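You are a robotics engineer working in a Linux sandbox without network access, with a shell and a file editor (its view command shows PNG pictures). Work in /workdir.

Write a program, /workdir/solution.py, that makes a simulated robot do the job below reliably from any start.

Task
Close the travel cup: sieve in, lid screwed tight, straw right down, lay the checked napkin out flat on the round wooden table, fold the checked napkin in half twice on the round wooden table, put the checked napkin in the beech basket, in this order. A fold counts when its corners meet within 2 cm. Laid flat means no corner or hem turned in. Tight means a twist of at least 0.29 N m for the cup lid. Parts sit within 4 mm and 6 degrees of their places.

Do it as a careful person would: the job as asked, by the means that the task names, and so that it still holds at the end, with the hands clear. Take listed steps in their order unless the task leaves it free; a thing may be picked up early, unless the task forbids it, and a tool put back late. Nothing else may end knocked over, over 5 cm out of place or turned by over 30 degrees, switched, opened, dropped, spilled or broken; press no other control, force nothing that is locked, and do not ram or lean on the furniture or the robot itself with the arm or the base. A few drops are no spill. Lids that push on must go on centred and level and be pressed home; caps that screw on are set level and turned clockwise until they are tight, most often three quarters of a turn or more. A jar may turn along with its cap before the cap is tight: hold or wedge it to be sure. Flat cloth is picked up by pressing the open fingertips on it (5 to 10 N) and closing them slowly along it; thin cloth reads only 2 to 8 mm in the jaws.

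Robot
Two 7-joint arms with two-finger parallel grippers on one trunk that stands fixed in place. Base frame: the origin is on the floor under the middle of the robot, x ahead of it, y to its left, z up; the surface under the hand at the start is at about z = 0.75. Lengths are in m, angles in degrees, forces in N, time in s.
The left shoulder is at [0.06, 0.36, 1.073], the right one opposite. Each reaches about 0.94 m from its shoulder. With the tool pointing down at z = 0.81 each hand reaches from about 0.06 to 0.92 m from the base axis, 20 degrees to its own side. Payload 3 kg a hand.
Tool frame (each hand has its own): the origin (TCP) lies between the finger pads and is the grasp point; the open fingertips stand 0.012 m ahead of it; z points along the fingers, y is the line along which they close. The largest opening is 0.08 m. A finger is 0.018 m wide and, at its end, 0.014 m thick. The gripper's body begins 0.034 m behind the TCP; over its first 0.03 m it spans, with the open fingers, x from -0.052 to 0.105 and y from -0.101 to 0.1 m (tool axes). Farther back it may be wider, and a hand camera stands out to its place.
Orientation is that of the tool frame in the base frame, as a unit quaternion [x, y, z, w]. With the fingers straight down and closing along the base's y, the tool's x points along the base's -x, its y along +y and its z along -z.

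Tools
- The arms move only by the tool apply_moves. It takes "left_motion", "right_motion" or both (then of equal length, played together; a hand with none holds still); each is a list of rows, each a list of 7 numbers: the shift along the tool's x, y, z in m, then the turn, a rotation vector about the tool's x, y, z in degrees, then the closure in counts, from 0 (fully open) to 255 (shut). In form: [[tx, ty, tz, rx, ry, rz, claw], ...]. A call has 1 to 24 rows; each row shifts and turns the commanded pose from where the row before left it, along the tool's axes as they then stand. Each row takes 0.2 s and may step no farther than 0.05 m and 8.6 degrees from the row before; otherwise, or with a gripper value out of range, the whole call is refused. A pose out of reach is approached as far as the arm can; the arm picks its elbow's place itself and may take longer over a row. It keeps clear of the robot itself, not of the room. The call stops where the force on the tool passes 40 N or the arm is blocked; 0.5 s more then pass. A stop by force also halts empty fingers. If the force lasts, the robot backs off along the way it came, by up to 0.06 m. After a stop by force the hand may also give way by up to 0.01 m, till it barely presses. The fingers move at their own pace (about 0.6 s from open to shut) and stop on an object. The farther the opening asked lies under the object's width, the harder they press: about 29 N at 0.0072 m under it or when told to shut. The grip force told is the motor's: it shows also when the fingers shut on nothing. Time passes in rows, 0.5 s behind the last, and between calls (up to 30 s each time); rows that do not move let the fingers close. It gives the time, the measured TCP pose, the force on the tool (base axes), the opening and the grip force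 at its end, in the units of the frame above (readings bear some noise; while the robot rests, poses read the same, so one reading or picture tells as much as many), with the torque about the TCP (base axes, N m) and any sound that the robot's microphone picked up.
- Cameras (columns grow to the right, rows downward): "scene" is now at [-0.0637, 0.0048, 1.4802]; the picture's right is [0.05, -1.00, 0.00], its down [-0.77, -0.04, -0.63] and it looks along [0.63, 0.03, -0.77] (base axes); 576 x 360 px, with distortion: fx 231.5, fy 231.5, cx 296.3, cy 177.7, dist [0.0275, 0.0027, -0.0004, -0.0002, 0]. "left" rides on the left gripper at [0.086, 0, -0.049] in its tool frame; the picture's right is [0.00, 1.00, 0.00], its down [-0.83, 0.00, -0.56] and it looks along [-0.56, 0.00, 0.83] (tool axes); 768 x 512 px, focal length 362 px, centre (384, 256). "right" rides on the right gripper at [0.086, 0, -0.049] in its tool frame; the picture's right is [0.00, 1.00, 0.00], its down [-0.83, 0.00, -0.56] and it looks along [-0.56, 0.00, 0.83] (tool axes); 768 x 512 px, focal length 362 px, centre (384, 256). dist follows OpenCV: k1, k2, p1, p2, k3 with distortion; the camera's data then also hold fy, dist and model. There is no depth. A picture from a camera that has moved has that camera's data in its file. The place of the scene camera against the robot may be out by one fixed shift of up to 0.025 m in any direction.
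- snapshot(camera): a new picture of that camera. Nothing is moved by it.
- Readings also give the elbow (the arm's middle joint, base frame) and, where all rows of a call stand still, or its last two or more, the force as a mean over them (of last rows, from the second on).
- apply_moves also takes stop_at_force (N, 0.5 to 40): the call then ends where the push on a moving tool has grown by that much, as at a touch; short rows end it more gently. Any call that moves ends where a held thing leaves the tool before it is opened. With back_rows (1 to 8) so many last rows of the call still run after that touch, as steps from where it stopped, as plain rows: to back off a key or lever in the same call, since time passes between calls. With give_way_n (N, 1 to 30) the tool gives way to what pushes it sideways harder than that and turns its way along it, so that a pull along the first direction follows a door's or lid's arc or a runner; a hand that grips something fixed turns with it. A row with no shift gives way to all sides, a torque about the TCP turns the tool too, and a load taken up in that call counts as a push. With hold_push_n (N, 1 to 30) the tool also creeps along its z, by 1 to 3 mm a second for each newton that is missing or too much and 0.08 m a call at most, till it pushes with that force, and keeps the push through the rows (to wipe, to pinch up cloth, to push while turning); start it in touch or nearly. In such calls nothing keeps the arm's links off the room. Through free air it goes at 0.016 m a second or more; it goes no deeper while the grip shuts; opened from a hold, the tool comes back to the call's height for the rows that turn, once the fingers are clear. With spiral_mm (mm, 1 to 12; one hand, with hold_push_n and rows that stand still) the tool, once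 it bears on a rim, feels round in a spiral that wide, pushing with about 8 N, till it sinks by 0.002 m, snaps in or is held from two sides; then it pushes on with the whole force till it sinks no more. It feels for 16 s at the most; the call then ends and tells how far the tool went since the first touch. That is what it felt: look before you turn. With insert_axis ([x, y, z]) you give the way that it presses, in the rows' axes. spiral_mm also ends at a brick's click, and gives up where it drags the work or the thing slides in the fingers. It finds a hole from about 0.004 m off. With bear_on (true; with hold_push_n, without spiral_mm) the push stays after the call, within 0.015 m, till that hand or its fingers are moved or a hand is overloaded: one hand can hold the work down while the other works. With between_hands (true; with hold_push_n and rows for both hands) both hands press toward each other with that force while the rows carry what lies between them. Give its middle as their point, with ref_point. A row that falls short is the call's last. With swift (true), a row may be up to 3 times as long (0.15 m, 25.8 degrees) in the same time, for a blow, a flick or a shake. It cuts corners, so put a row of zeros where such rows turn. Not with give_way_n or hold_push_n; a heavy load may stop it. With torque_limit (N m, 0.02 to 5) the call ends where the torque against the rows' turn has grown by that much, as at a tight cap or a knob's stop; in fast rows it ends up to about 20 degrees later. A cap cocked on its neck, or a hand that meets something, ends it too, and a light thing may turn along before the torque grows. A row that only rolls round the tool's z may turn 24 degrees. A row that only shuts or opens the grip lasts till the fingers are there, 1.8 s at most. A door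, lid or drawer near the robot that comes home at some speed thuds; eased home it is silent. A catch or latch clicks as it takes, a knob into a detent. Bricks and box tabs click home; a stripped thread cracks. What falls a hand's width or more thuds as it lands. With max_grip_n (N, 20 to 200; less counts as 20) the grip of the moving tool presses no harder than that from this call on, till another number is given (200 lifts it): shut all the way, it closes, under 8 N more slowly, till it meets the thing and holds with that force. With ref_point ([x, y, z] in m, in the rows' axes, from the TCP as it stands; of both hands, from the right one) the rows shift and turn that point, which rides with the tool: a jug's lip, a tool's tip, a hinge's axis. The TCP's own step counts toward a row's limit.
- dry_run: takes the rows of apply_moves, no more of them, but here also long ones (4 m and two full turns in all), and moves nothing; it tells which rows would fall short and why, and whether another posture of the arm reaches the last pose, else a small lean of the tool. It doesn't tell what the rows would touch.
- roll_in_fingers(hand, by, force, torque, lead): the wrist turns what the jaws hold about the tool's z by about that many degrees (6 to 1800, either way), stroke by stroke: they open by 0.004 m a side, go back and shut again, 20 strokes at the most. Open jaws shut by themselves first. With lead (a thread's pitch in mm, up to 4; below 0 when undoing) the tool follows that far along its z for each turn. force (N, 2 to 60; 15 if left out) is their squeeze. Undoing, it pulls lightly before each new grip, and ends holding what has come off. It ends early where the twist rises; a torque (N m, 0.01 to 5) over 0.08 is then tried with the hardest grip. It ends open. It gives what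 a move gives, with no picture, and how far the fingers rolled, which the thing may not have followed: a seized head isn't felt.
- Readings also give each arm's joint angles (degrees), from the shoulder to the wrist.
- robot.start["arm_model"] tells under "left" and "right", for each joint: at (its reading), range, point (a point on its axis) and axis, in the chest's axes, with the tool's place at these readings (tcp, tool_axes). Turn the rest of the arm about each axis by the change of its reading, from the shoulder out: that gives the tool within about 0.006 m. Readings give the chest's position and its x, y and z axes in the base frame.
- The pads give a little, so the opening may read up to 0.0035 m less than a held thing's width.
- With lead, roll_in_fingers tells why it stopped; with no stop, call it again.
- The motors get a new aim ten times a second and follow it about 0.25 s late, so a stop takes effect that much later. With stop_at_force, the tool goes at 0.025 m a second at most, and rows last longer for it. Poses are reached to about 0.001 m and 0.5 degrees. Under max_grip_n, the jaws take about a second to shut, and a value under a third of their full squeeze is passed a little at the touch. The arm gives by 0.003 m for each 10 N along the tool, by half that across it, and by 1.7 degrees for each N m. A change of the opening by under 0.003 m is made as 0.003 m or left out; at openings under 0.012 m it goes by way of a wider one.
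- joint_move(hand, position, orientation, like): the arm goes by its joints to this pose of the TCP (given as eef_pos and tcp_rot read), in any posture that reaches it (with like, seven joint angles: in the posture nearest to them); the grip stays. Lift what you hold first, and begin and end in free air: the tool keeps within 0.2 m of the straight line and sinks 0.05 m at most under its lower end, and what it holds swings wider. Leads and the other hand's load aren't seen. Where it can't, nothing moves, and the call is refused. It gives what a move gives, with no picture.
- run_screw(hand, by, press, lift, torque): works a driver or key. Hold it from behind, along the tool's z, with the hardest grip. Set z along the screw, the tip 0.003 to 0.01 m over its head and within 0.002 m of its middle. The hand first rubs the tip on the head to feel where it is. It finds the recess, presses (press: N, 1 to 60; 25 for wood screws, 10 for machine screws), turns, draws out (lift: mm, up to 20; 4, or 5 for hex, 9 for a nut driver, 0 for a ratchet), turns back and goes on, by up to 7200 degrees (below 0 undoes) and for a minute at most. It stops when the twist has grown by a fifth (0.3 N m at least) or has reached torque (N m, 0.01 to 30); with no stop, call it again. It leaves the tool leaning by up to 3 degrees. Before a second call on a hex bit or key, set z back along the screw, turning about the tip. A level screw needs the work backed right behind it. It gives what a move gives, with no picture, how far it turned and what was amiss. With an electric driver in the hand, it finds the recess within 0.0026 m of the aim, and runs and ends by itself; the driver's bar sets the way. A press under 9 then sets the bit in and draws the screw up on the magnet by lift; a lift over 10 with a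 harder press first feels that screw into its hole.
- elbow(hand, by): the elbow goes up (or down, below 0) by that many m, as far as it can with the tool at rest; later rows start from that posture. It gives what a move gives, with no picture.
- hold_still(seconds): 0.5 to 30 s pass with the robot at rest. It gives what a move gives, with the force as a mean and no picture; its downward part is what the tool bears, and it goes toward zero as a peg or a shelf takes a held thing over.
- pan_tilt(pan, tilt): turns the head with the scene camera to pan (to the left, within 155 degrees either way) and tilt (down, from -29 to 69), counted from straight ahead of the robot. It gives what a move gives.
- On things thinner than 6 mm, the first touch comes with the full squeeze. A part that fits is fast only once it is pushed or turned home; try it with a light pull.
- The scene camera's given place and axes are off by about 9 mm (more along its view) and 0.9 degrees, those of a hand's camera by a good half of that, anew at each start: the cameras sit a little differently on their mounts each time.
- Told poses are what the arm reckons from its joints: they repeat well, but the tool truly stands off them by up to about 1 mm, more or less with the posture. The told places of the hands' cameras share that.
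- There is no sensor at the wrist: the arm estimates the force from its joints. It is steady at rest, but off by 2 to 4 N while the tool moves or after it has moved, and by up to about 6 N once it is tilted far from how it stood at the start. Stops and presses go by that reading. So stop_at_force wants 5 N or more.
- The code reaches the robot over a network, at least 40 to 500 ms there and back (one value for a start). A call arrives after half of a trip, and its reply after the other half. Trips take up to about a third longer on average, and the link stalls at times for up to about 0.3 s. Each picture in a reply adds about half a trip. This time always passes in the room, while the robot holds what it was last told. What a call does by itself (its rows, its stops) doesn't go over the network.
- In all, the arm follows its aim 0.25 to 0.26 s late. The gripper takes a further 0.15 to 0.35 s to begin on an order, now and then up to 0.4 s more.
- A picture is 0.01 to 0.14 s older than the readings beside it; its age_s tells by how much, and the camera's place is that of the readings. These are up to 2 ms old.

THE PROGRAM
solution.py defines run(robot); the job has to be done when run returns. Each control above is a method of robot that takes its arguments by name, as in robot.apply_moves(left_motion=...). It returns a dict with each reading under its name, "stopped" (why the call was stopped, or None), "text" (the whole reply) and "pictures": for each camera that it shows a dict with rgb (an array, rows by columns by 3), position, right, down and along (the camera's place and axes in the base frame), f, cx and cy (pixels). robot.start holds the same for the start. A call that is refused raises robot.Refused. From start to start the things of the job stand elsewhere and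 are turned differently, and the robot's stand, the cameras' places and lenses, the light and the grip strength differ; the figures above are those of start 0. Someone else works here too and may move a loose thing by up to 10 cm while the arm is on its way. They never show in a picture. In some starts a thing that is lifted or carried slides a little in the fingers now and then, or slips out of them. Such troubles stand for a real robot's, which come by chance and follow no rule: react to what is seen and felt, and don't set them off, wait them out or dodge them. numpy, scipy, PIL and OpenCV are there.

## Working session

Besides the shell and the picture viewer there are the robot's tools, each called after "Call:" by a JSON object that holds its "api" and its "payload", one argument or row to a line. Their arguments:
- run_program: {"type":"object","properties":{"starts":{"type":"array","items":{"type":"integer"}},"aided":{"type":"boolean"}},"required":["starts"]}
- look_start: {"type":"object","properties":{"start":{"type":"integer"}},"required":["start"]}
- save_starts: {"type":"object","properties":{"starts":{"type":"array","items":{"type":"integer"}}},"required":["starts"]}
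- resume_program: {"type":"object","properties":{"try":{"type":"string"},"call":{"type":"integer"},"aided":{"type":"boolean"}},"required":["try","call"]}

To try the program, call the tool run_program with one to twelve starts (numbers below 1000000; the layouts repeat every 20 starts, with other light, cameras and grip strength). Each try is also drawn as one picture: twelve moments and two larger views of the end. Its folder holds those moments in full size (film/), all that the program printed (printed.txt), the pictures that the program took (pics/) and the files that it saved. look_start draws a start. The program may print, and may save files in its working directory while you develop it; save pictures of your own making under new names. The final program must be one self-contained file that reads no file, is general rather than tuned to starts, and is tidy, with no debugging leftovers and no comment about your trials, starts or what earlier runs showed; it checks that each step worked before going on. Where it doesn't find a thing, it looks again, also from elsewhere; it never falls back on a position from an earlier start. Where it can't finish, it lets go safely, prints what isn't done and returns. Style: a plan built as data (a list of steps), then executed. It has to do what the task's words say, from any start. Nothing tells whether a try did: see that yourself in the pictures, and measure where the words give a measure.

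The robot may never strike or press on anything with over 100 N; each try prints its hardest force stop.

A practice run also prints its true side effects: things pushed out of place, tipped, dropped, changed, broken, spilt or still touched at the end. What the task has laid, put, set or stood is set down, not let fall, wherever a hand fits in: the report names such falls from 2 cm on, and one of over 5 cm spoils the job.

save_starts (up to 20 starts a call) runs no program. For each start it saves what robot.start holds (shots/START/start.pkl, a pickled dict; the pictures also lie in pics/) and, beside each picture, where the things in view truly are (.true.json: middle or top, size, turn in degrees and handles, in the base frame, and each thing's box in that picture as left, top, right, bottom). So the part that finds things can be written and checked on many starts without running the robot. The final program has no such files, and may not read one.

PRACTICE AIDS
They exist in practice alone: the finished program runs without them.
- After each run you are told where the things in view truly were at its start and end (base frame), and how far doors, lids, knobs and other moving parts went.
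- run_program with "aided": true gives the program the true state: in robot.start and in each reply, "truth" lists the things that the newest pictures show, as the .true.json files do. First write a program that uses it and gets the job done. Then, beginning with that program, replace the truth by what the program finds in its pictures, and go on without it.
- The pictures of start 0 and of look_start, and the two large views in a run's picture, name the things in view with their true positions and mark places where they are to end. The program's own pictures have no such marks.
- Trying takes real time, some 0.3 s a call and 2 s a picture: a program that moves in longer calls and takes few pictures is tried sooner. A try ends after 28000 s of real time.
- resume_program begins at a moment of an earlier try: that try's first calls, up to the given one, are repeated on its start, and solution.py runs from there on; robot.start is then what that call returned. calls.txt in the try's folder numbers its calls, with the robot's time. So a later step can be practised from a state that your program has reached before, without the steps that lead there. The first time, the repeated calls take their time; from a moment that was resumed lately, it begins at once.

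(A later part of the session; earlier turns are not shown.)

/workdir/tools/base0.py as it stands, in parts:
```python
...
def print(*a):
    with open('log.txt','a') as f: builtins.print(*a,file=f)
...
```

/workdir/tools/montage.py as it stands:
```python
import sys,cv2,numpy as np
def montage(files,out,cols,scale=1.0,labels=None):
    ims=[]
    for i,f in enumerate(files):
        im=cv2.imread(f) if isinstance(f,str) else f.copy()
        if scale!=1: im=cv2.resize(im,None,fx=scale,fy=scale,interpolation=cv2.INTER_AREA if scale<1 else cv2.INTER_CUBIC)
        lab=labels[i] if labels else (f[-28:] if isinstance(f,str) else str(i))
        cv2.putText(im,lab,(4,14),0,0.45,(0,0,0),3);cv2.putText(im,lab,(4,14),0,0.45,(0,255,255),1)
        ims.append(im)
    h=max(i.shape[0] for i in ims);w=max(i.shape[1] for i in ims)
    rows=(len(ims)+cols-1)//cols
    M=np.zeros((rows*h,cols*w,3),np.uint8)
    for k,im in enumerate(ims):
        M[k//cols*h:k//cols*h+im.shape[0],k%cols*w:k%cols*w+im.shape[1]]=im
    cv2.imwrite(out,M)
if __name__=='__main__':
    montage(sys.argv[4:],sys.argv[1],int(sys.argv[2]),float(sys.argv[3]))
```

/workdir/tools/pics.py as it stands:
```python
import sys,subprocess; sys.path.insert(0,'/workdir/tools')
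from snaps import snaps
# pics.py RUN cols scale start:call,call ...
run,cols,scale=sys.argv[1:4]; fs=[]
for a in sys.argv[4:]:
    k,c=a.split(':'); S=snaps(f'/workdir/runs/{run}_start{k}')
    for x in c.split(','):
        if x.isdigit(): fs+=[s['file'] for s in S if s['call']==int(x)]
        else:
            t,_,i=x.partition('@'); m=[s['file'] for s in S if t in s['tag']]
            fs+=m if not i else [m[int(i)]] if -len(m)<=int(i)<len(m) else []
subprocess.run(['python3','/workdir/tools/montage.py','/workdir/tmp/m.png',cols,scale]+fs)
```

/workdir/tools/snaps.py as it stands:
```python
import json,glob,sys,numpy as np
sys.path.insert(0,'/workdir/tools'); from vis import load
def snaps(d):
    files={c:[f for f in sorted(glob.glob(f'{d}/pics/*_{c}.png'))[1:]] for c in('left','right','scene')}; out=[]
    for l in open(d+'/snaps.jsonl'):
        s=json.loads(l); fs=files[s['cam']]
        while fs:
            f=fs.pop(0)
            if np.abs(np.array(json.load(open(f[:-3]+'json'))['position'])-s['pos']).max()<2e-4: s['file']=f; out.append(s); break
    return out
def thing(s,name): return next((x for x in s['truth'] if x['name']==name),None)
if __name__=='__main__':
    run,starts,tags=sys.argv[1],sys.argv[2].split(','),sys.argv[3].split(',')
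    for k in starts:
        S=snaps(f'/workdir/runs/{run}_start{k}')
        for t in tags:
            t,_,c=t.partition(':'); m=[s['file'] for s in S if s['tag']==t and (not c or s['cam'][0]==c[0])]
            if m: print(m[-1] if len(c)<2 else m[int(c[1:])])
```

```bash
cd /workdir; for k in 0 1 2 3 4 5 6 8 9 10 14 15; do echo "== $k: $(cat runs/032_start$k/printed.txt | head -c 900)"; done; python3 tools/pics.py 032 4 0.5 1:is_flat,is_folded_once,fold_twice,is_folded_twice,is_stowed 15:is_folded_once,fold_twice,is_folded_twice,is_stowed
```

```text
== 0: 0; Could not put the sieve in: the sieve has moved; Could not put the sieve in: the sieve does not go onto the cup; twist 0.51; Could not put the straw right down: the straw has moved; Could not put the straw right down: the straw has moved; Could not put the straw right down: the straw has moved; undone 1 t 265; FLAT 0.97 [555,-368]; Could not fold the napkin once: the cloth is not in the jaws; undone 4 t 389; 
== 1: 1; twist 0.55; Could not put the straw right down: the straw has moved; Could not put the straw right down: the straw has moved; Could not put the straw right down: the straw has moved; undone 1 t 225; FLAT 0.97 [556,-368]; CHECK SAYS NO; F1 [[-3,-1],[13,3]]; F2 29 [1,-2,1],[-2,17,11],[-23,-3,6] 0.769 [601,-423]; IN 35 [-1,-3,0],[3,7,21],[-16,-10,30] 0.786 [725,-730]; IN 26 [0,-1,0],[3,7,14],[-16,-11,17] 0.774 [733,-735]; undone 0 t 500; 
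== 2: 2; twist 0.55; Could not put the straw right down: the straw has moved; Could not put the straw right down: the straw has moved; Could not put the straw right down: the straw has moved; undone 1 t 264; FLAT 0.98 [555,-367]; CHECK SAYS NO; F1 [[-65,-26],[-2,-7]]; Could not fold the napkin twice: the right hand fell short of its place; undone 3 t 448; 
== 3: 3; twist 0.5; Could not put the straw right down: it does not look right; Could not put the straw right down: the straw has moved; Could not put the straw right down: the straw has moved; undone 1 t 273; FLAT 0.96 [558,-367]; F1 [[-29,-15],[-16,-2]]; Could not fold the napkin twice: the left hand fell short of its place; undone 3 t 472; 
== 4: 4; Could not put the sieve in: a move was stopped: stopped in row 5 (right hand): the held thing left the tool; twist 0.54; Could not put the straw right down: the straw has moved; Could not put the straw right down: the straw has moved; Could not put the straw right down: the straw has moved; undone 1 t 277; Could not lay the napkin out flat: no corner of the napkin lies open; undone 5 t 310; 
== 5: 5; twist 0.69; Could not put the straw right down: the straw has moved; Could not put the straw right down: the straw has moved; Could not put the straw right down: the straw has moved; undone 1 t 248; Could not lay the napkin out flat: no corner of the napkin lies open; undone 5 t 277; 
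== 6: 6; Could not put the sieve in: the sieve does not go onto the cup; Could not put the sieve in: the sieve has moved; Could not put the sieve in: the sieve does not go onto the cup; undone 4 t 159; FLAT 0.97 [566,-360]; Could not fold the napkin once: the cloth is not in the jaws; undone 4 t 288; 
== 8: 8; twist 0.51; Could not put the straw right down: the straw has moved; Could not put the straw right down: the straw does not stay in one place; Could not put the straw right down: the straw does not stay in one place; undone 1 t 417; Could not lay the napkin out flat: no corner of the napkin lies open; undone 5 t 448; 
== 9: 9; Could not put the sieve in: the sieve has moved; Could not put the sieve in: the sieve has moved; Could not put the sieve in: the sieve does not go onto the cup; undone 4 t 140; Could not lay the napkin out flat: no corner of the napkin lies open; undone 5 t 166; 
== 10: 10; twist 0.53; Could not put the straw right down: the straw has moved; undone 0 t 282; FLAT 0.98 [555,-367]; CHECK SAYS NO; F1 [[-10,3],[21,2]]; Could not fold the napkin twice: the left hand fell short of its place; undone 3 t 454; 
== 14: 14; twist 0.61; Could not put the straw right down: the straw has moved; Could not put the straw right down: the straw has moved; Could not put the straw right down: the straw has moved; undone 1 t 248; FLAT 0.99 [546,-365]; Could not fold the napkin once: the cloth is not in the jaws; undone 4 t 395; 
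== 15: 15; twist 0.55; Could not put the straw right down: the straw has moved; Could not put the straw right down: the straw has moved; Could not put the straw right down: the straw has moved; undone 1 t 295; FLAT 0.98 [543,-366]; F1 [[-5,0],[21,3]]; F2 40 [-6,-7,0],[-15,16,5],[-37,-11,11] 0.771 [580,-355]; IN 46 [-1,7,1],[-1,18,19],[-31,-9,32] 0.788 [734,-742]; IN 41 [0,3,1],[-3,21,12],[-27,-10,24] 0.78 [739,-746]; undone 0 t 591; 
```

View /workdir/tmp/m.png

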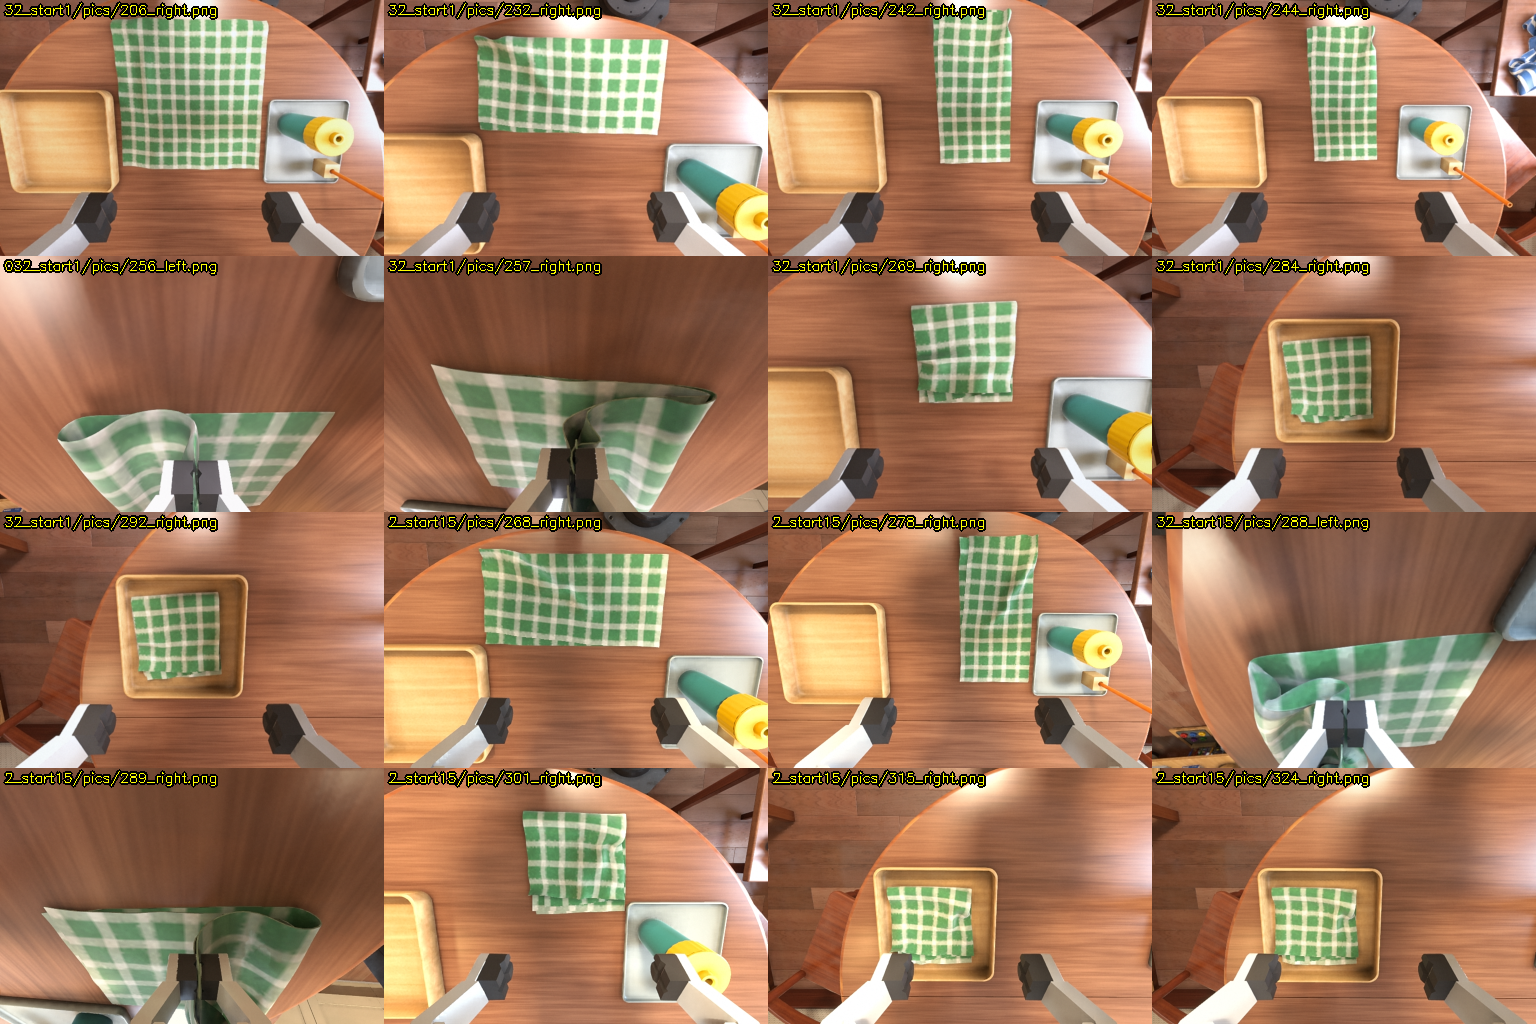

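```bash
cd /workdir; python3 - <<'E'
import cv2,numpy as np
def c(f,x0,y0,w,h,s): 
    im=cv2.imread(f)[y0:y0+h,x0:x0+w]; return cv2.resize(im,None,fx=s,fy=s,interpolation=cv2.INTER_CUBIC)
a=c('runs/032_start1/pics/257_right.png',256,200,512,256,1.5); b=c('runs/032_start15/pics/289_right.png',256,240,512,256,1.5)
d=c('runs/032_start1/pics/269_right.png',260,80,256,256,3); e=c('runs/032_start15/pics/301_right.png',250,70,256,256,3)
cv2.imwrite('tmp/m.png',np.vstack([np.hstack([a,b]),np.hstack([d,e])]))
E
grep -n "fold_twice\|lay_flap" runs/032_start1/log.txt | cut -c1-260 | tail -32
```

```text
261:#200 t391 slide<turn_strip<fold_twice r[530,-336,763] F[0,0,6] T0.11 w0.0799 g0 
262:#201 t392 slide<turn_strip<fold_twice r[540,-331,763] F[-2,0,8] T0.1 w0.0799 g0 
263:#202 t393 slide<turn_strip<fold_twice r[539,-332,819] F[1,-1,-1] T0.08 w0.0799 g0 
264:#203 t398 travel<look<fold_twice r[603,-366,1089] F[2,0,0] T0.1 w0.0799 g0 
265:#204 PIC right look<fold_twice<_run_code [[707,-411,751],[372,-407,751],[378,-420,755],[707,-408,751]] 0.5 0.775
266:#205 t400 travel<look<fold_twice r[590,-334,1140] F[0,0,1] T0.1 w0.0799 g0 
267:#206 PIC right look<fold_twice<_run_code [[707,-411,751],[372,-407,751],[378,-420,755],[707,-408,751]] 0.5 0.775
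272:#211 t412 take_up<scoop<fold_twice l[394,-270,765] F[-2,1,3] T0.02 w0.0601 g0 r[404,-408,763] F[1,2,3] T0.02 w0.0598 g0 stopped in row 4 (right hand): the force on the tool passed its limit at 40 N (the readings are from after the stop)
273:#212 t414 take_up<scoop<fold_twice l[395,-272,765] F[0,1,2] T-0.02 w0.0461 g0 r[407,-408,763] F[1,2,5] T0.11 w0.0479 g0 stopped in row 3 (right hand): the force on the tool passed its limit at 40 N (the readings are from after the stop)
274:#213 t417 take_up<scoop<fold_twice l[415,-273,765] F[-4,-2,13] T-0.07 w0.0029 g19 r[430,-407,763] F[1,3,9] T-0.05 w0.0029 g18 
275:#214 t418 take_up<scoop<fold_twice l[416,-270,775] F[-3,0,1] T-0.01 w0.0025 g30 r[429,-407,777] F[0,2,1] T-0.03 w0.0029 g30 
276:#215 t424 fold_twice<_run_code<_run_module_as_main l[502,-268,796] F[-1,2,0] T-0.05 w0.0025 g30 r[507,-404,796] F[1,2,3] T0.04 w0.0029 g30 
277:#216 t425 fold_twice<_run_code<_run_module_as_main l[502,-268,796] F[-1,2,0] T-0.1 w0.0025 g30 r[506,-404,795] F[1,2,2] T0.05 w0.0029 g30 
278:#217 PIC left fold_twice<_run_code<_run_module_as_main [[595,-433,751],[496,-395,795],[508,-415,782],[596,-429,751]] 0.27 0.814
279:#218 PIC right fold_twice<_run_code<_run_module_as_main [[595,-433,751],[496,-395,795],[508,-415,782],[596,-429,751]] 0.27 0.814
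280:#219 t427 lay_flap<fold_twice<_run_code l[525,-284,770] F[-2,-3,2] T0.07 w0.0025 g30 r[519,-418,770] F[1,3,4] T0.02 w0.0029 g30 
281:#220 t429 lay_flap<fold_twice<_run_code l[526,-284,768] F[-2,-4,5] T0.05 w0.0025 g30 r[519,-417,768] F[1,3,3] T0.03 w0.0029 g30 
282:#221 t431 lay_flap<fold_twice<_run_code l[564,-285,770] F[-4,0,5] T-0.1 w0.0799 g0 r[558,-420,768] F[0,2,4] T0.03 w0.0796 g1 
283:#222 t436 lay_flap<fold_twice<_run_code l[500,-282,768] F[-3,0,4] T0.01 w0.0 g14 r[492,-416,768] F[2,0,2] T0.05 w0.0043 g0 
284:#223 t437 lay_flap<fold_twice<_run_code l[500,-282,769] F[-2,0,7] T-0.09 w0.0036 g0 r[492,-416,768] F[1,1,5] T0.05 w0.0043 g0 
285:#224 t440 lay_flap<fold_twice<_run_code l[537,-284,770] F[-3,1,5] T0.03 w0.0799 g0 r[531,-418,768] F[1,1,4] T-0.03 w0.0799 g0 
286:#225 t441 lay_flap<fold_twice<_run_code l[537,-283,807] F[-3,-1,0] T-0.03 w0.0799 g0 r[531,-419,807] F[2,2,-1] T0.03 w0.0799 g0 
287:#226 t443 lift_off<lay_flap<fold_twice l[517,-249,948] F[0,1,-1] T0.0 w0.0799 g0 r[510,-454,948] F[1,0,1] T0.01 w0.0799 g0 
```

View /workdir/tmp/m.png

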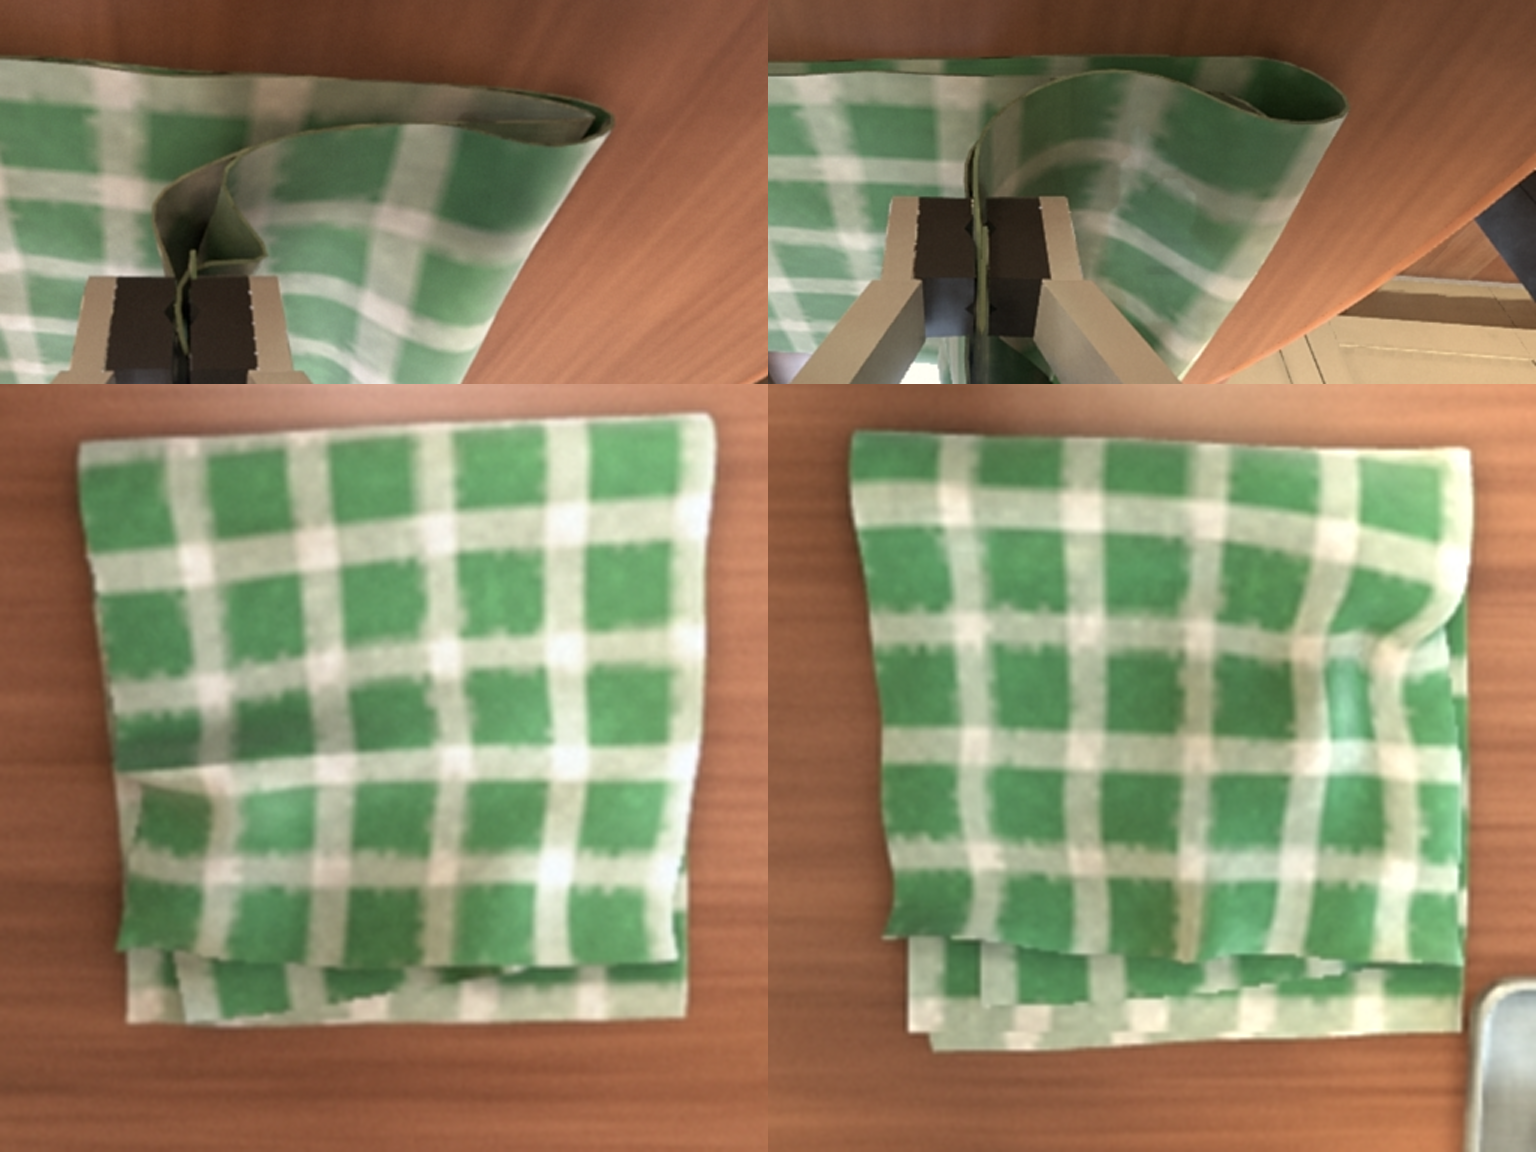

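```bash
cd /workdir; ls runs | tail -32 | tr '\n' ' '; python3 - <<'E'
import sys,glob; sys.path.insert(0,'/workdir/tools')
from snaps import snaps
for d in sorted(glob.glob('runs/031*')):
    S=snaps('/workdir/'+d); print(d,[(s['tag'],s['file'].split('/')[-1]) for s in S])
E
```

```text
021_start10 021_start14 021_start15 021_start2 021_start3 021_start4 021_start5 021_start6 021_start8 021_start9 022_start9 023_start9 024_start9 025_start9 026_start9 027_start9 028_start9 029_start9 030_start9 031_start9 032_start0 032_start1 032_start10 032_start14 032_start15 032_start2 032_start3 032_start4 032_start5 032_start6 032_start8 032_start9 runs/031_start9 []
```

```bash
cd /workdir; ls runs/031_start9 runs/031_start9/pics | tr '\n' ' '; cut -c1-230 runs/031_start9/log.txt | head -60
```

```text
runs/031_start9: calls.txt film film.png log.txt pics printed.txt snaps.jsonl solution.py  runs/031_start9/pics: 111_scene.json 111_scene.png 113_right.json 113_right.png 123_left.json 123_left.png 125_right.json 125_right.png 127_left.json 127_left.png 131_left.json 131_left.png 132_right.json 132_right.png 134_left.json 134_left.png 135_right.json 135_right.png 138_left.json 138_left.png 139_right.json 139_right.png 142_left.json 142_left.png 143_right.json 143_right.png 147_right.json 147_right.png 154_right.json 154_right.png 162_right.json 162_right.png 165_left.json 165_left.png 169_right.json 169_right.png 173_right.json 173_right.png t=179.8 r [0.5791,-0.3154,0.9925] az=170 e=[0.1,-0.3,-0.2][-0.3,-0.1,0.3] F=[0.4,0.1,-0.7] T=0.08 w=0.0795 g=0.0 q=[-42,17,48,113,-7,75,20]  
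NAP before2 right [[427,-228,751],[752,-296,751],[758,-303,751],[431,-234,751]] 0.51 0.767
SAY TURNED -11.5 [[4,-6],[6,-7]] [385,-400,751] [36,142,0]
t=183.9 l [0.4508,-0.1495,0.919] az=79 e=[0.8,0.5,-1.0][0.3,-0.3,0.4] F=[-2.0,0.4,0.9] T=-0.02 w=0.0799 g=0.0 q=[24,30,32,105,-20,51,-36]  
t=183.9 r [0.4289,-0.3748,0.9003] az=258 e=[-0.6,1.0,0.3][-0.1,0.0,0.2] F=[-1.8,0.2,2.3] T=0.17 w=0.0795 g=0.0 q=[-41,-15,43,161,20,32,-95]  
t=185.7 l [0.4745,-0.194,0.868] az=79 e=[0.9,0.7,-2.0][0.4,-0.2,0.3] F=[-2.1,-0.7,0.6] T=-0.01 w=0.0799 g=0.0 q=[27,44,32,91,-28,53,-32]  
t=185.7 r [0.4372,-0.336,0.8705] az=258 e=[-0.3,0.6,0.5][-0.2,-0.1,0.1] F=[1.2,-0.8,-0.8] T=0.11 w=0.0795 g=0.0 q=[-43,-6,49,160,12,25,-83]  
t=187.7 r [0.4726,-0.3435,0.7667] az=258 e=[-0.2,0.3,-0.3][-0.2,-0.5,0.0] F=[0.8,-0.5,1.3] T=0.15 w=0.0795 g=0.1 q=[-29,23,22,149,-48,12,-40]  
t=187.7 l [0.5087,-0.2018,0.7674] az=79 e=[-0.2,0.1,0.4][0.3,-0.4,0.1] F=[-1.9,-0.2,-0.1] T=-0.04 w=0.0799 g=0.1 q=[31,58,26,82,-32,47,-32]  
t=189.4 r [0.4728,-0.3431,0.7632] az=258 e=[0.0,0.7,-3.8][-0.2,-0.8,0.2] F=[1.2,-2.6,11.4] T=0.22 w=0.0795 g=0.7 q=[-29,24,22,148,-48,12,-40]  
t=189.4 l [0.5087,-0.2019,0.7634] az=79 e=[-0.2,0.0,-3.6][0.1,-0.7,0.3] F=[-2.8,1.8,9.1] T=-0.09 w=0.0799 g=0.1 q=[31,58,26,81,-32,47,-33]  
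t=190.6 r [0.4753,-0.3442,0.7635] az=258 e=[-34.2,7.1,3.0][-0.2,-0.5,0.3] F=[1.5,-1.4,0.9] T=0.02 w=0.0714 g=3.2 q=[-29,24,22,148,-48,12,-40] stopped in row 3 (right hand): the force on the tool passed its limit at 40 N (the readi
t=190.6 l [0.509,-0.2028,0.7635] az=78 e=[-36.8,6.7,2.8][-0.1,-0.8,0.3] F=[-1.8,-1.1,2.8] T=-0.1 w=0.0636 g=0.0 q=[31,59,26,81,-32,47,-33] stopped in row 3 (right hand): the force on the tool passed its limit at 40 N (the readings
SAY stop
t=192.1 r [0.4791,-0.3439,0.7629] az=258 e=[-28.7,6.9,-0.6][0.0,-0.4,0.1] F=[-11.7,0.8,14.4] T=-0.05 w=0.0525 g=7.9 q=[-30,25,23,147,-47,12,-41] stopped in row 4 (right hand): the force on the tool passed its limit at 40 N (the re
t=192.1 l [0.5138,-0.2048,0.7634] az=78 e=[-23.9,3.9,-0.1][-0.2,0.2,-0.3] F=[-1.2,-0.8,2.0] T=-0.06 w=0.0485 g=0.1 q=[31,59,26,80,-32,48,-34] stopped in row 4 (right hand): the force on the tool passed its limit at 40 N (the readi
SAY stop
t=196.1 r [0.5026,-0.349,0.763] az=259 e=[0.2,-0.4,0.1][0.5,0.4,0.0] F=[-2.0,-0.2,12.2] T=-0.03 w=0.0033 g=20.3 q=[-30,27,24,143,-45,14,-44]  
t=196.1 l [0.535,-0.211,0.7637] az=78 e=[-0.1,-1.9,0.3][-0.2,0.2,-0.4] F=[-2.9,-0.2,10.4] T=0.09 w=0.0033 g=17.7 q=[32,62,26,73,-32,50,-36]  
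t=197.6 r [0.5026,-0.3493,0.778] az=258 e=[0.2,-0.7,0.0][0.1,0.3,-0.2] F=[-2.0,-1.4,-0.7] T=-0.12 w=0.0026 g=37.2 q=[-34,24,28,144,-40,18,-48]  
t=197.6 l [0.5349,-0.2094,0.7753] az=78 e=[-0.3,-0.2,-2.7][-0.2,-0.3,0.2] F=[-0.5,-1.3,0.7] T=0.11 w=0.003 g=36.6 q=[31,62,27,72,-30,53,-38]  
SAY held [(0.0026, 37.2), (0.003, 36.6)]
NAP scooped2 left [[488,-243,771],[738,-303,751],[744,-310,751],[486,-251,772]] 0.42 0.798
NAP scooped2 right [[488,-243,771],[738,-303,751],[744,-310,751],[486,-251,772]] 0.42 0.798
t=201.8 l [0.3679,-0.176,0.7789] az=77 e=[-0.3,-0.1,0.9][-0.0,0.1,-0.2] F=[-3.0,-2.0,0.8] T=-0.05 w=0.003 g=37.3 q=[25,46,34,110,-28,34,-29]  
t=201.8 r [0.3366,-0.3153,0.7787] az=257 e=[0.5,-0.4,0.7][0.1,0.3,0.1] F=[1.1,0.6,-0.8] T=0.02 w=0.0026 g=37.5 q=[-50,14,42,171,-33,5,-52]  
NAP dragged left [[320,-210,773],[580,-276,751],[587,-283,751],[319,-218,775]] 0.43 0.801
SAY far [[7,-7]] [197,-17]
t=207.3 l [0.5564,-0.2309,0.7697] az=78 e=[-0.2,0.4,0.7][-0.0,-0.3,-0.2] F=[-1.8,-1.0,0.9] T=-0.02 w=0.003 g=37.0 q=[33,66,26,66,-30,49,-38]  
t=207.3 r [0.5281,-0.3712,0.7695] az=259 e=[0.0,-0.2,0.5][0.2,0.2,-0.1] F=[-0.9,0.0,0.0] T=0.06 w=0.0026 g=36.9 q=[-41,30,30,140,-51,14,-44]  
t=208.9 l [0.5571,-0.2314,0.7664] az=79 e=[0.5,-0.1,-2.6][0.2,-0.3,-0.1] F=[-1.4,-0.5,5.1] T=0.01 w=0.003 g=37.0 q=[33,66,25,66,-30,49,-38]  
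t=208.9 r [0.5289,-0.371,0.7649] az=259 e=[0.8,0.0,-4.1][0.2,0.1,0.0] F=[-0.7,-1.8,2.8] T=0.15 w=0.0026 g=37.6 q=[-40,31,29,140,-52,14,-43]  
NAP pinned left [[510,-265,762],[575,-271,751],[583,-278,751],[509,-273,763]] 0.26 0.788
NAP pinned right [[510,-265,762],[575,-271,751],[583,-278,751],[509,-273,763]] 0.26 0.788
SAY bottom [-4,5,0]
t=212.8 l [0.5944,-0.2394,0.7683] az=78 e=[-0.7,-0.0,3.7][-0.0,-0.9,0.1] F=[-3.0,0.2,7.0] T=-0.09 w=0.0799 g=0.1 q=[36,76,25,46,-28,58,-45]  
t=212.8 r [0.5669,-0.3788,0.7666] az=259 e=[0.1,-0.2,3.5][0.3,-0.5,0.2] F=[-1.9,-0.2,7.3] T=0.05 w=0.0799 g=0.5 q=[-41,35,32,133,-47,19,-49]  
NAP open left [[525,-268,771],[575,-271,751],[582,-277,751],[520,-274,768]] 0.26 0.776
NAP open right [[525,-268,771],[575,-271,751],[582,-277,751],[520,-274,768]] 0.26 0.776
t=217.5 l [0.5314,-0.2265,0.7683] az=79 e=[0.3,-0.4,-0.7][0.1,-0.2,-0.0] F=[-2.2,-0.3,2.5] T=0.0 w=0.0037 g=0.1 q=[35,59,21,79,-35,39,-30]  
t=217.5 r [0.5031,-0.3667,0.7697] az=259 e=[0.5,-0.9,0.7][0.2,0.2,0.2] F=[0.5,-0.8,1.0] T=0.13 w=0.0037 g=0.1 q=[-28,26,15,144,-70,3,-24]  
t=219.1 l [0.5318,-0.2267,0.768] az=79 e=[0.7,-0.6,-1.0][0.1,-0.3,-0.1] F=[-2.4,0.4,5.2] T=0.01 w=0.0037 g=0.0 q=[35,59,21,79,-35,39,-30]  
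t=219.1 r [0.5041,-0.3661,0.7665] az=259 e=[1.5,-0.3,-2.5][0.2,0.2,0.2] F=[-2.8,-0.8,8.0] T=0.1 w=0.0037 g=0.0 q=[-28,27,14,143,-71,2,-23]  
NAP pin2 left [[526,-268,770],[575,-271,751],[582,-277,751],[520,-272,766]] 0.26 0.775
NAP pin2 right [[526,-268,770],[575,-271,751],[582,-277,751],[520,-272,766]] 0.26 0.775
t=223.1 l [0.5689,-0.2339,0.7689] az=78 e=[0.1,0.0,1.8][-0.3,-0.4,0.1] F=[-1.4,1.3,4.9] T=0.05 w=0.0795 g=0.5 q=[34,68,25,61,-29,52,-41]  
t=223.1 r [0.5409,-0.3736,0.7671] az=259 e=[0.2,-0.3,1.5][0.2,-0.4,0.4] F=[-1.2,1.4,1.1] T=0.13 w=0.0799 g=0.3 q=[-42,32,31,137,-49,16,-46]  
NAP spread left [[575,-279,760],[573,-269,751],[580,-276,751],[556,-279,762]] 0.26 0.782
NAP spread right [[575,-279,760],[573,-269,751],[580,-276,751],[556,-279,762]] 0.26 0.782
t=225.5 l [0.5697,-0.2336,0.8057] az=78 e=[0.9,0.3,-1.4][-0.2,0.0,-0.0] F=[-0.5,0.7,0.0] T=0.01 w=0.0795 g=0.0 q=[34,64,26,64,-28,53,-40]  
t=225.5 r [0.5406,-0.3739,0.8057] az=259 e=[-0.1,-0.6,0.4][0.2,0.0,0.3] F=[0.3,-1.3,-1.0] T=0.01 w=0.0799 g=0.0 q=[-48,26,39,140,-42,19,-51]  
t=227.4 l [0.5289,-0.2043,0.9455] az=78 e=[0.1,-0.4,-1.6][-0.2,0.1,-0.1] F=[-1.1,-0.3,0.7] T=-0.02 w=0.0795 g=0.2 q=[27,42,30,84,-24,56,-39]  
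t=227.4 r [0.5409,-0.4241,0.9452] az=259 e=[0.2,-0.8,-0.1][0.2,0.1,0.5] F=[0.9,0.8,-0.3] T=-0.13 w=0.0799 g=0.1 q=[-85,-6,78,142,15,36,-98]  
t=232.8 l [0.4109,0.0798,0.9991] az=90 e=[0.9,-0.2,-0.9][0.2,-0.2,-0.1] F=[-0.8,0.6,0.1] T=0.11 w=0.0795 g=0.0 q=[6,-13,33,143,10,49,-59]  
t=232.8 r [0.579,-0.3152,0.9933] az=170 e=[-0.0,-0.1,0.6][-0.0,0.5,0.1] F=[1.3,-1.2,-2.6] T=-0.17 w=0.0799 g=0.0 q=[-110,-36,103,111,35,85,-12]  
NAP fold2 right [[575,-279,761],[573,-269,751],[580,-276,751],[557,-279,762]] 0.27 0.773
SAY FOLD2 26 [[-8,-1],[-12,8],[-4,3],[-26,-5]] 0.773
t=235.8 r [0.5273,-0.2879,0.7663] az=168 e=[0.4,0.2,0.3][-0.2,-0.1,0.0] F=[0.8,-0.7,1.3] T=0.17 w=0.0795 g=0.1 q=[-108,-46,126,134,71,39,-27]  
t=237.5 r [0.5273,-0.2884,0.7658] az=168 e=[0.4,-0.3,-0.2][-0.2,0.0,0.2] F=[-0.8,-2.0,9.4] T=0.16 w=0.0795 g=0.0 q=[-108,-46,126,134,71,39,-27]  
t=239.7 r [0.5712,-0.3293,0.7656] az=180 e=[1.2,0.7,2.5][0.0,0.1,0.3] F=[-3.5,-0.2,10.6] T=0.12 w=0.0795 g=0.1 q=[-118,-50,126,127,68,42,-41]  
```

```bash
cd /workdir; P=runs/031_start9/pics; python3 - <<'E'
import cv2,numpy as np
P='/workdir/runs/031_start9/pics/'
def c(f,x0=128,y0=200,w=512,h=256,s=1.5):
    im=cv2.imread(P+f+'.png')[y0:y0+h,x0:x0+w]; im=cv2.resize(im,None,fx=s,fy=s,interpolation=cv2.INTER_CUBIC); cv2.putText(im,f,(5,20),0,.6,(0,255,255),2); return im
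r=[['123_left','125_right'],['131_left','132_right'],['134_left','135_right'],['142_left','143_right']]
cv2.imwrite('/workdir/tmp/m.png',np.vstack([np.hstack([c(f) for f in x]) for x in r]))
E
```

```text
(no output)
```

View /workdir/tmp/m.png

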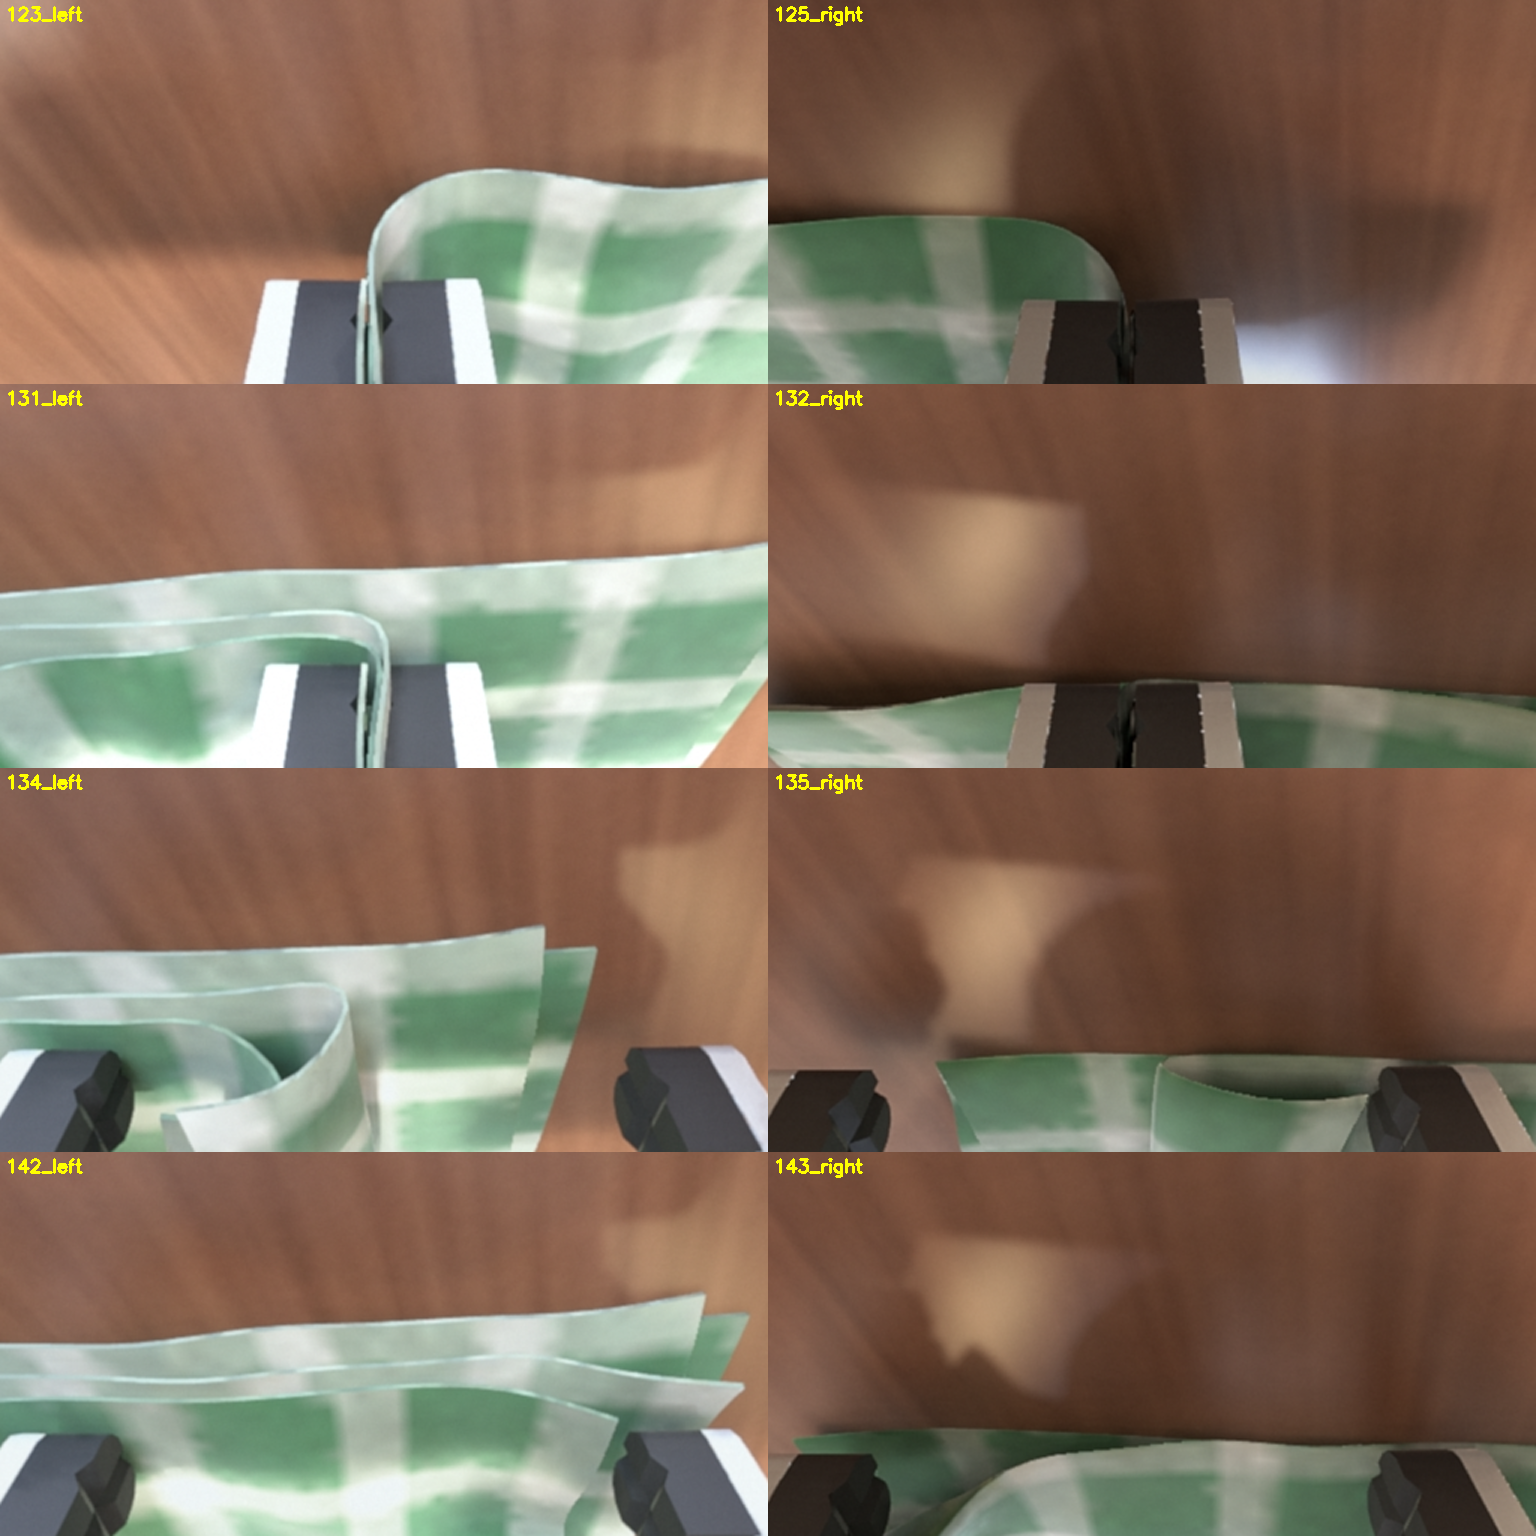

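```bash
cd /workdir; for k in 0 1 2 3 4 5 6 8 9 10 14 15; do echo "== $k: $(grep -h 'SAY' runs/021_start$k/log.txt | grep -iv 'held\|flat\|stop$' | tail -5 | cut -c5-110 | tr '\n' '|')"; done; grep -n "def transfer" -A32 tmp/e18.py tools/cloth3.py | cut -c1-220 | head -60; grep -h SAY runs/030_start9/log.txt runs/031_start9/log.txt | tail -12
```

```text
== 0: FOLD2 51 [[-21,-6],[-10,14],[27,-18],[5,9]] 0.784|SLID 51 [[-21,-6],[-11,14],[27,-18],[4,10]]|four 0.0023 28.7|hang [[-6,-13,-204],[-2,20,-192],[31,-11,-199],[-11,3,-211]]|BASKET M 69 [[-29,-5],[8,20],[38,-21],[-18,5]] [702,-605,760] 0.78|
== 1: SLID 30 [[-9,12],[1,0],[14,-7],[-5,-6]]|weak 0.0029 5.4|four 0.0029 5.4|hang [[-22,64,-175],[23,11,-167],[17,18,-184],[-6,62,-166]]|BASKET E 79 [[-33,32],[24,-23],[22,-23],[-14,15]] [718,-589,758] 0.797|
== 2: stop 0.0369|weak 0.0028 5.6|four 0.0028 5.6|hang [[-20,70,-176],[21,26,-169],[7,-19,-184],[-5,42,-184]]|BASKET E 72 [[15,17],[28,6],[-33,-30],[-11,8]] [718,-633,756] 0.792|
== 3: FOLD2 75 [[-14,25],[-2,-4],[28,-37],[-11,16]] 0.776|SLID 75 [[-14,26],[-3,-7],[29,-35],[-11,17]]|four 0.0027 35.1|hang [[-60,-2,-215],[7,22,-191],[30,17,-190],[-43,5,-213]]|BASKET M 72 [[-33,14],[15,-3],[26,-23],[-8,12]] [697,-599,762] 0.784|
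== 4: FOLD2 107 [[-35,23],[44,-49],[20,24],[-29,1]] 0.788|SLID 86 [[-34,17],[39,-29],[22,18],[-28,-5]]|four 0.0028 23.0|hang [[-37,39,-160],[37,-31,-180],[9,-39,-212],[-17,-24,-165]]|BASKET M 137 [[-73,51],[23,-42],[54,0],[-4,-10]] [705,-632,763] 0.806|
== 5: FOLD2 47 [[-10,19],[-1,-7],[17,-20],[-7,7]] 0.779|SLID 46 [[-10,18],[-1,-6],[18,-19],[-7,7]]|four 0.0027 32.8|hang [[-21,12,-207],[7,29,-183],[22,6,-188],[-7,18,-206]]|BASKET M 37 [[-7,3],[-2,-4],[9,-17],[0,19]] [710,-596,757] 0.782|
== 6: weak 0.0024 3.7|half 0.1519 False [(0.0024, 5.8), (0.0024, 3.6)]|short [5,1]|PULLED 1.0 [[760,-196],[754,-527],[425,-532],[428,-201]]|PRE [[654,-195,751],[655,-522,751],[336,-536,735],[343,-211,723]]|
== 8: SLID 23 [[-6,9],[-9,5],[10,-2],[6,-11]]|stop 0.0327|four 0.0122 21.5|hang [[-34,64,-169],[42,64,-141],[36,55,-177],[30,47,-185]]|BASKET E 64 [[13,9],[22,-25],[2,15],[-36,0]] [697,-564,762] 0.806|
== 9: FOLD2 99 [[-39,25],[10,-4],[31,-40],[-2,19]] 0.775|SLID 92 [[-35,23],[6,0],[29,-39],[0,15]]|four 0.0022 37.3|hang [[-80,60,-211],[-5,7,-195],[-1,-4,-193],[-39,53,-217]]|BASKET M 114 [[-51,30],[40,-25],[32,-27],[-22,22]] [676,-569,774] 0.804|
== 10: FOLD2 44 [[-9,14],[-1,3],[14,-23],[-5,8]] 0.78|SLID 54 [[-12,14],[-4,5],[24,-26],[-7,8]]|four 0.0072 20.2|hang [[-16,-8,-204],[29,-8,-185],[33,-53,-194],[3,-26,-194]]|BASKET M 81 [[-22,26],[-9,2],[32,-32],[-2,5]] [728,-616,761] 0.793|
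== 14: FOLD2 127 [[-13,29],[44,20],[33,0],[-63,-49]] 0.783|SLID 127 [[-13,28],[45,21],[28,2],[-60,-50]]|four 0.0022 28.3|hang [[29,26,-176],[35,31,-165],[47,4,-173],[-12,-50,-183]]|BASKET M 102 [[2,31],[0,26],[6,16],[-7,-71]] [702,-639,757] 0.803|
== 15: FOLD2 50 [[-20,4],[-4,17],[28,-9],[-3,-12]] 0.785|SLID 50 [[-20,3],[-5,17],[29,-8],[-5,-12]]|four 0.0029 36.4|hang [[-13,30,-178],[37,50,-153],[13,36,-184],[3,38,-153]]|BASKET E 103 [[-47,-31],[46,10],[4,10],[-3,11]] [713,-602,756] 0.835|
SAY BASKET 153 [[-39,13],[-36,-12],[-38,-5],[113,4]] [731,-595,759] 0.786
SAY TURNED -11.5 [[4,-6],[6,-7]] [385,-400,751] [36,142,0]
SAY stop
SAY stop
SAY held [(0.0026, 37.2), (0.003, 36.6)]
SAY far [[7,-7]] [197,-17]
SAY bottom [-4,5,0]
SAY FOLD2 26 [[-8,-1],[-12,8],[-4,3],[-26,-5]] 0.773
SAY SLID 27 [[-1,5],[-5,-4],[-8,5],[14,-6]]
SAY four 0.0033 37.1
SAY hang 43
SAY BASKET 28 [[-3,8],[-5,-4],[0,2],[9,-7]] [739,-578,767] 0.78
```

```bash
cd /workdir; python3 - <<'E'
import cv2,numpy as np,sys
sys.path.insert(0,'/workdir/tools')
from snaps import snaps
ims=[]
for k in(1,15):
    S=snaps(f'/workdir/runs/032_start{k}')
    for s in S[-3:]:
        im=cv2.imread(s['file']); print(s['tag'],s['file'])
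        im=cv2.resize(im[100:420,200:520],None,fx=1.6,fy=1.6,interpolation=cv2.INTER_CUBIC) if 'stowed' in s['tag'] else cv2.resize(im[0:512,128:640],(512,512))
        ims.append(im)
cv2.imwrite('/workdir/tmp/m.png',np.vstack([np.hstack(ims[:3]),np.hstack(ims[3:])]))
E
```

```text
is_stowed<_run_code<_run_module_as_main /workdir/runs/032_start1/pics/284_right.png
pat<_run_code<_run_module_as_main /workdir/runs/032_start1/pics/289_right.png
is_stowed<_run_code<_run_module_as_main /workdir/runs/032_start1/pics/292_right.png
is_stowed<_run_code<_run_module_as_main /workdir/runs/032_start15/pics/315_right.png
pat<_run_code<_run_module_as_main /workdir/runs/032_start15/pics/320_right.png
is_stowed<_run_code<_run_module_as_main /workdir/runs/032_start15/pics/324_right.png
```

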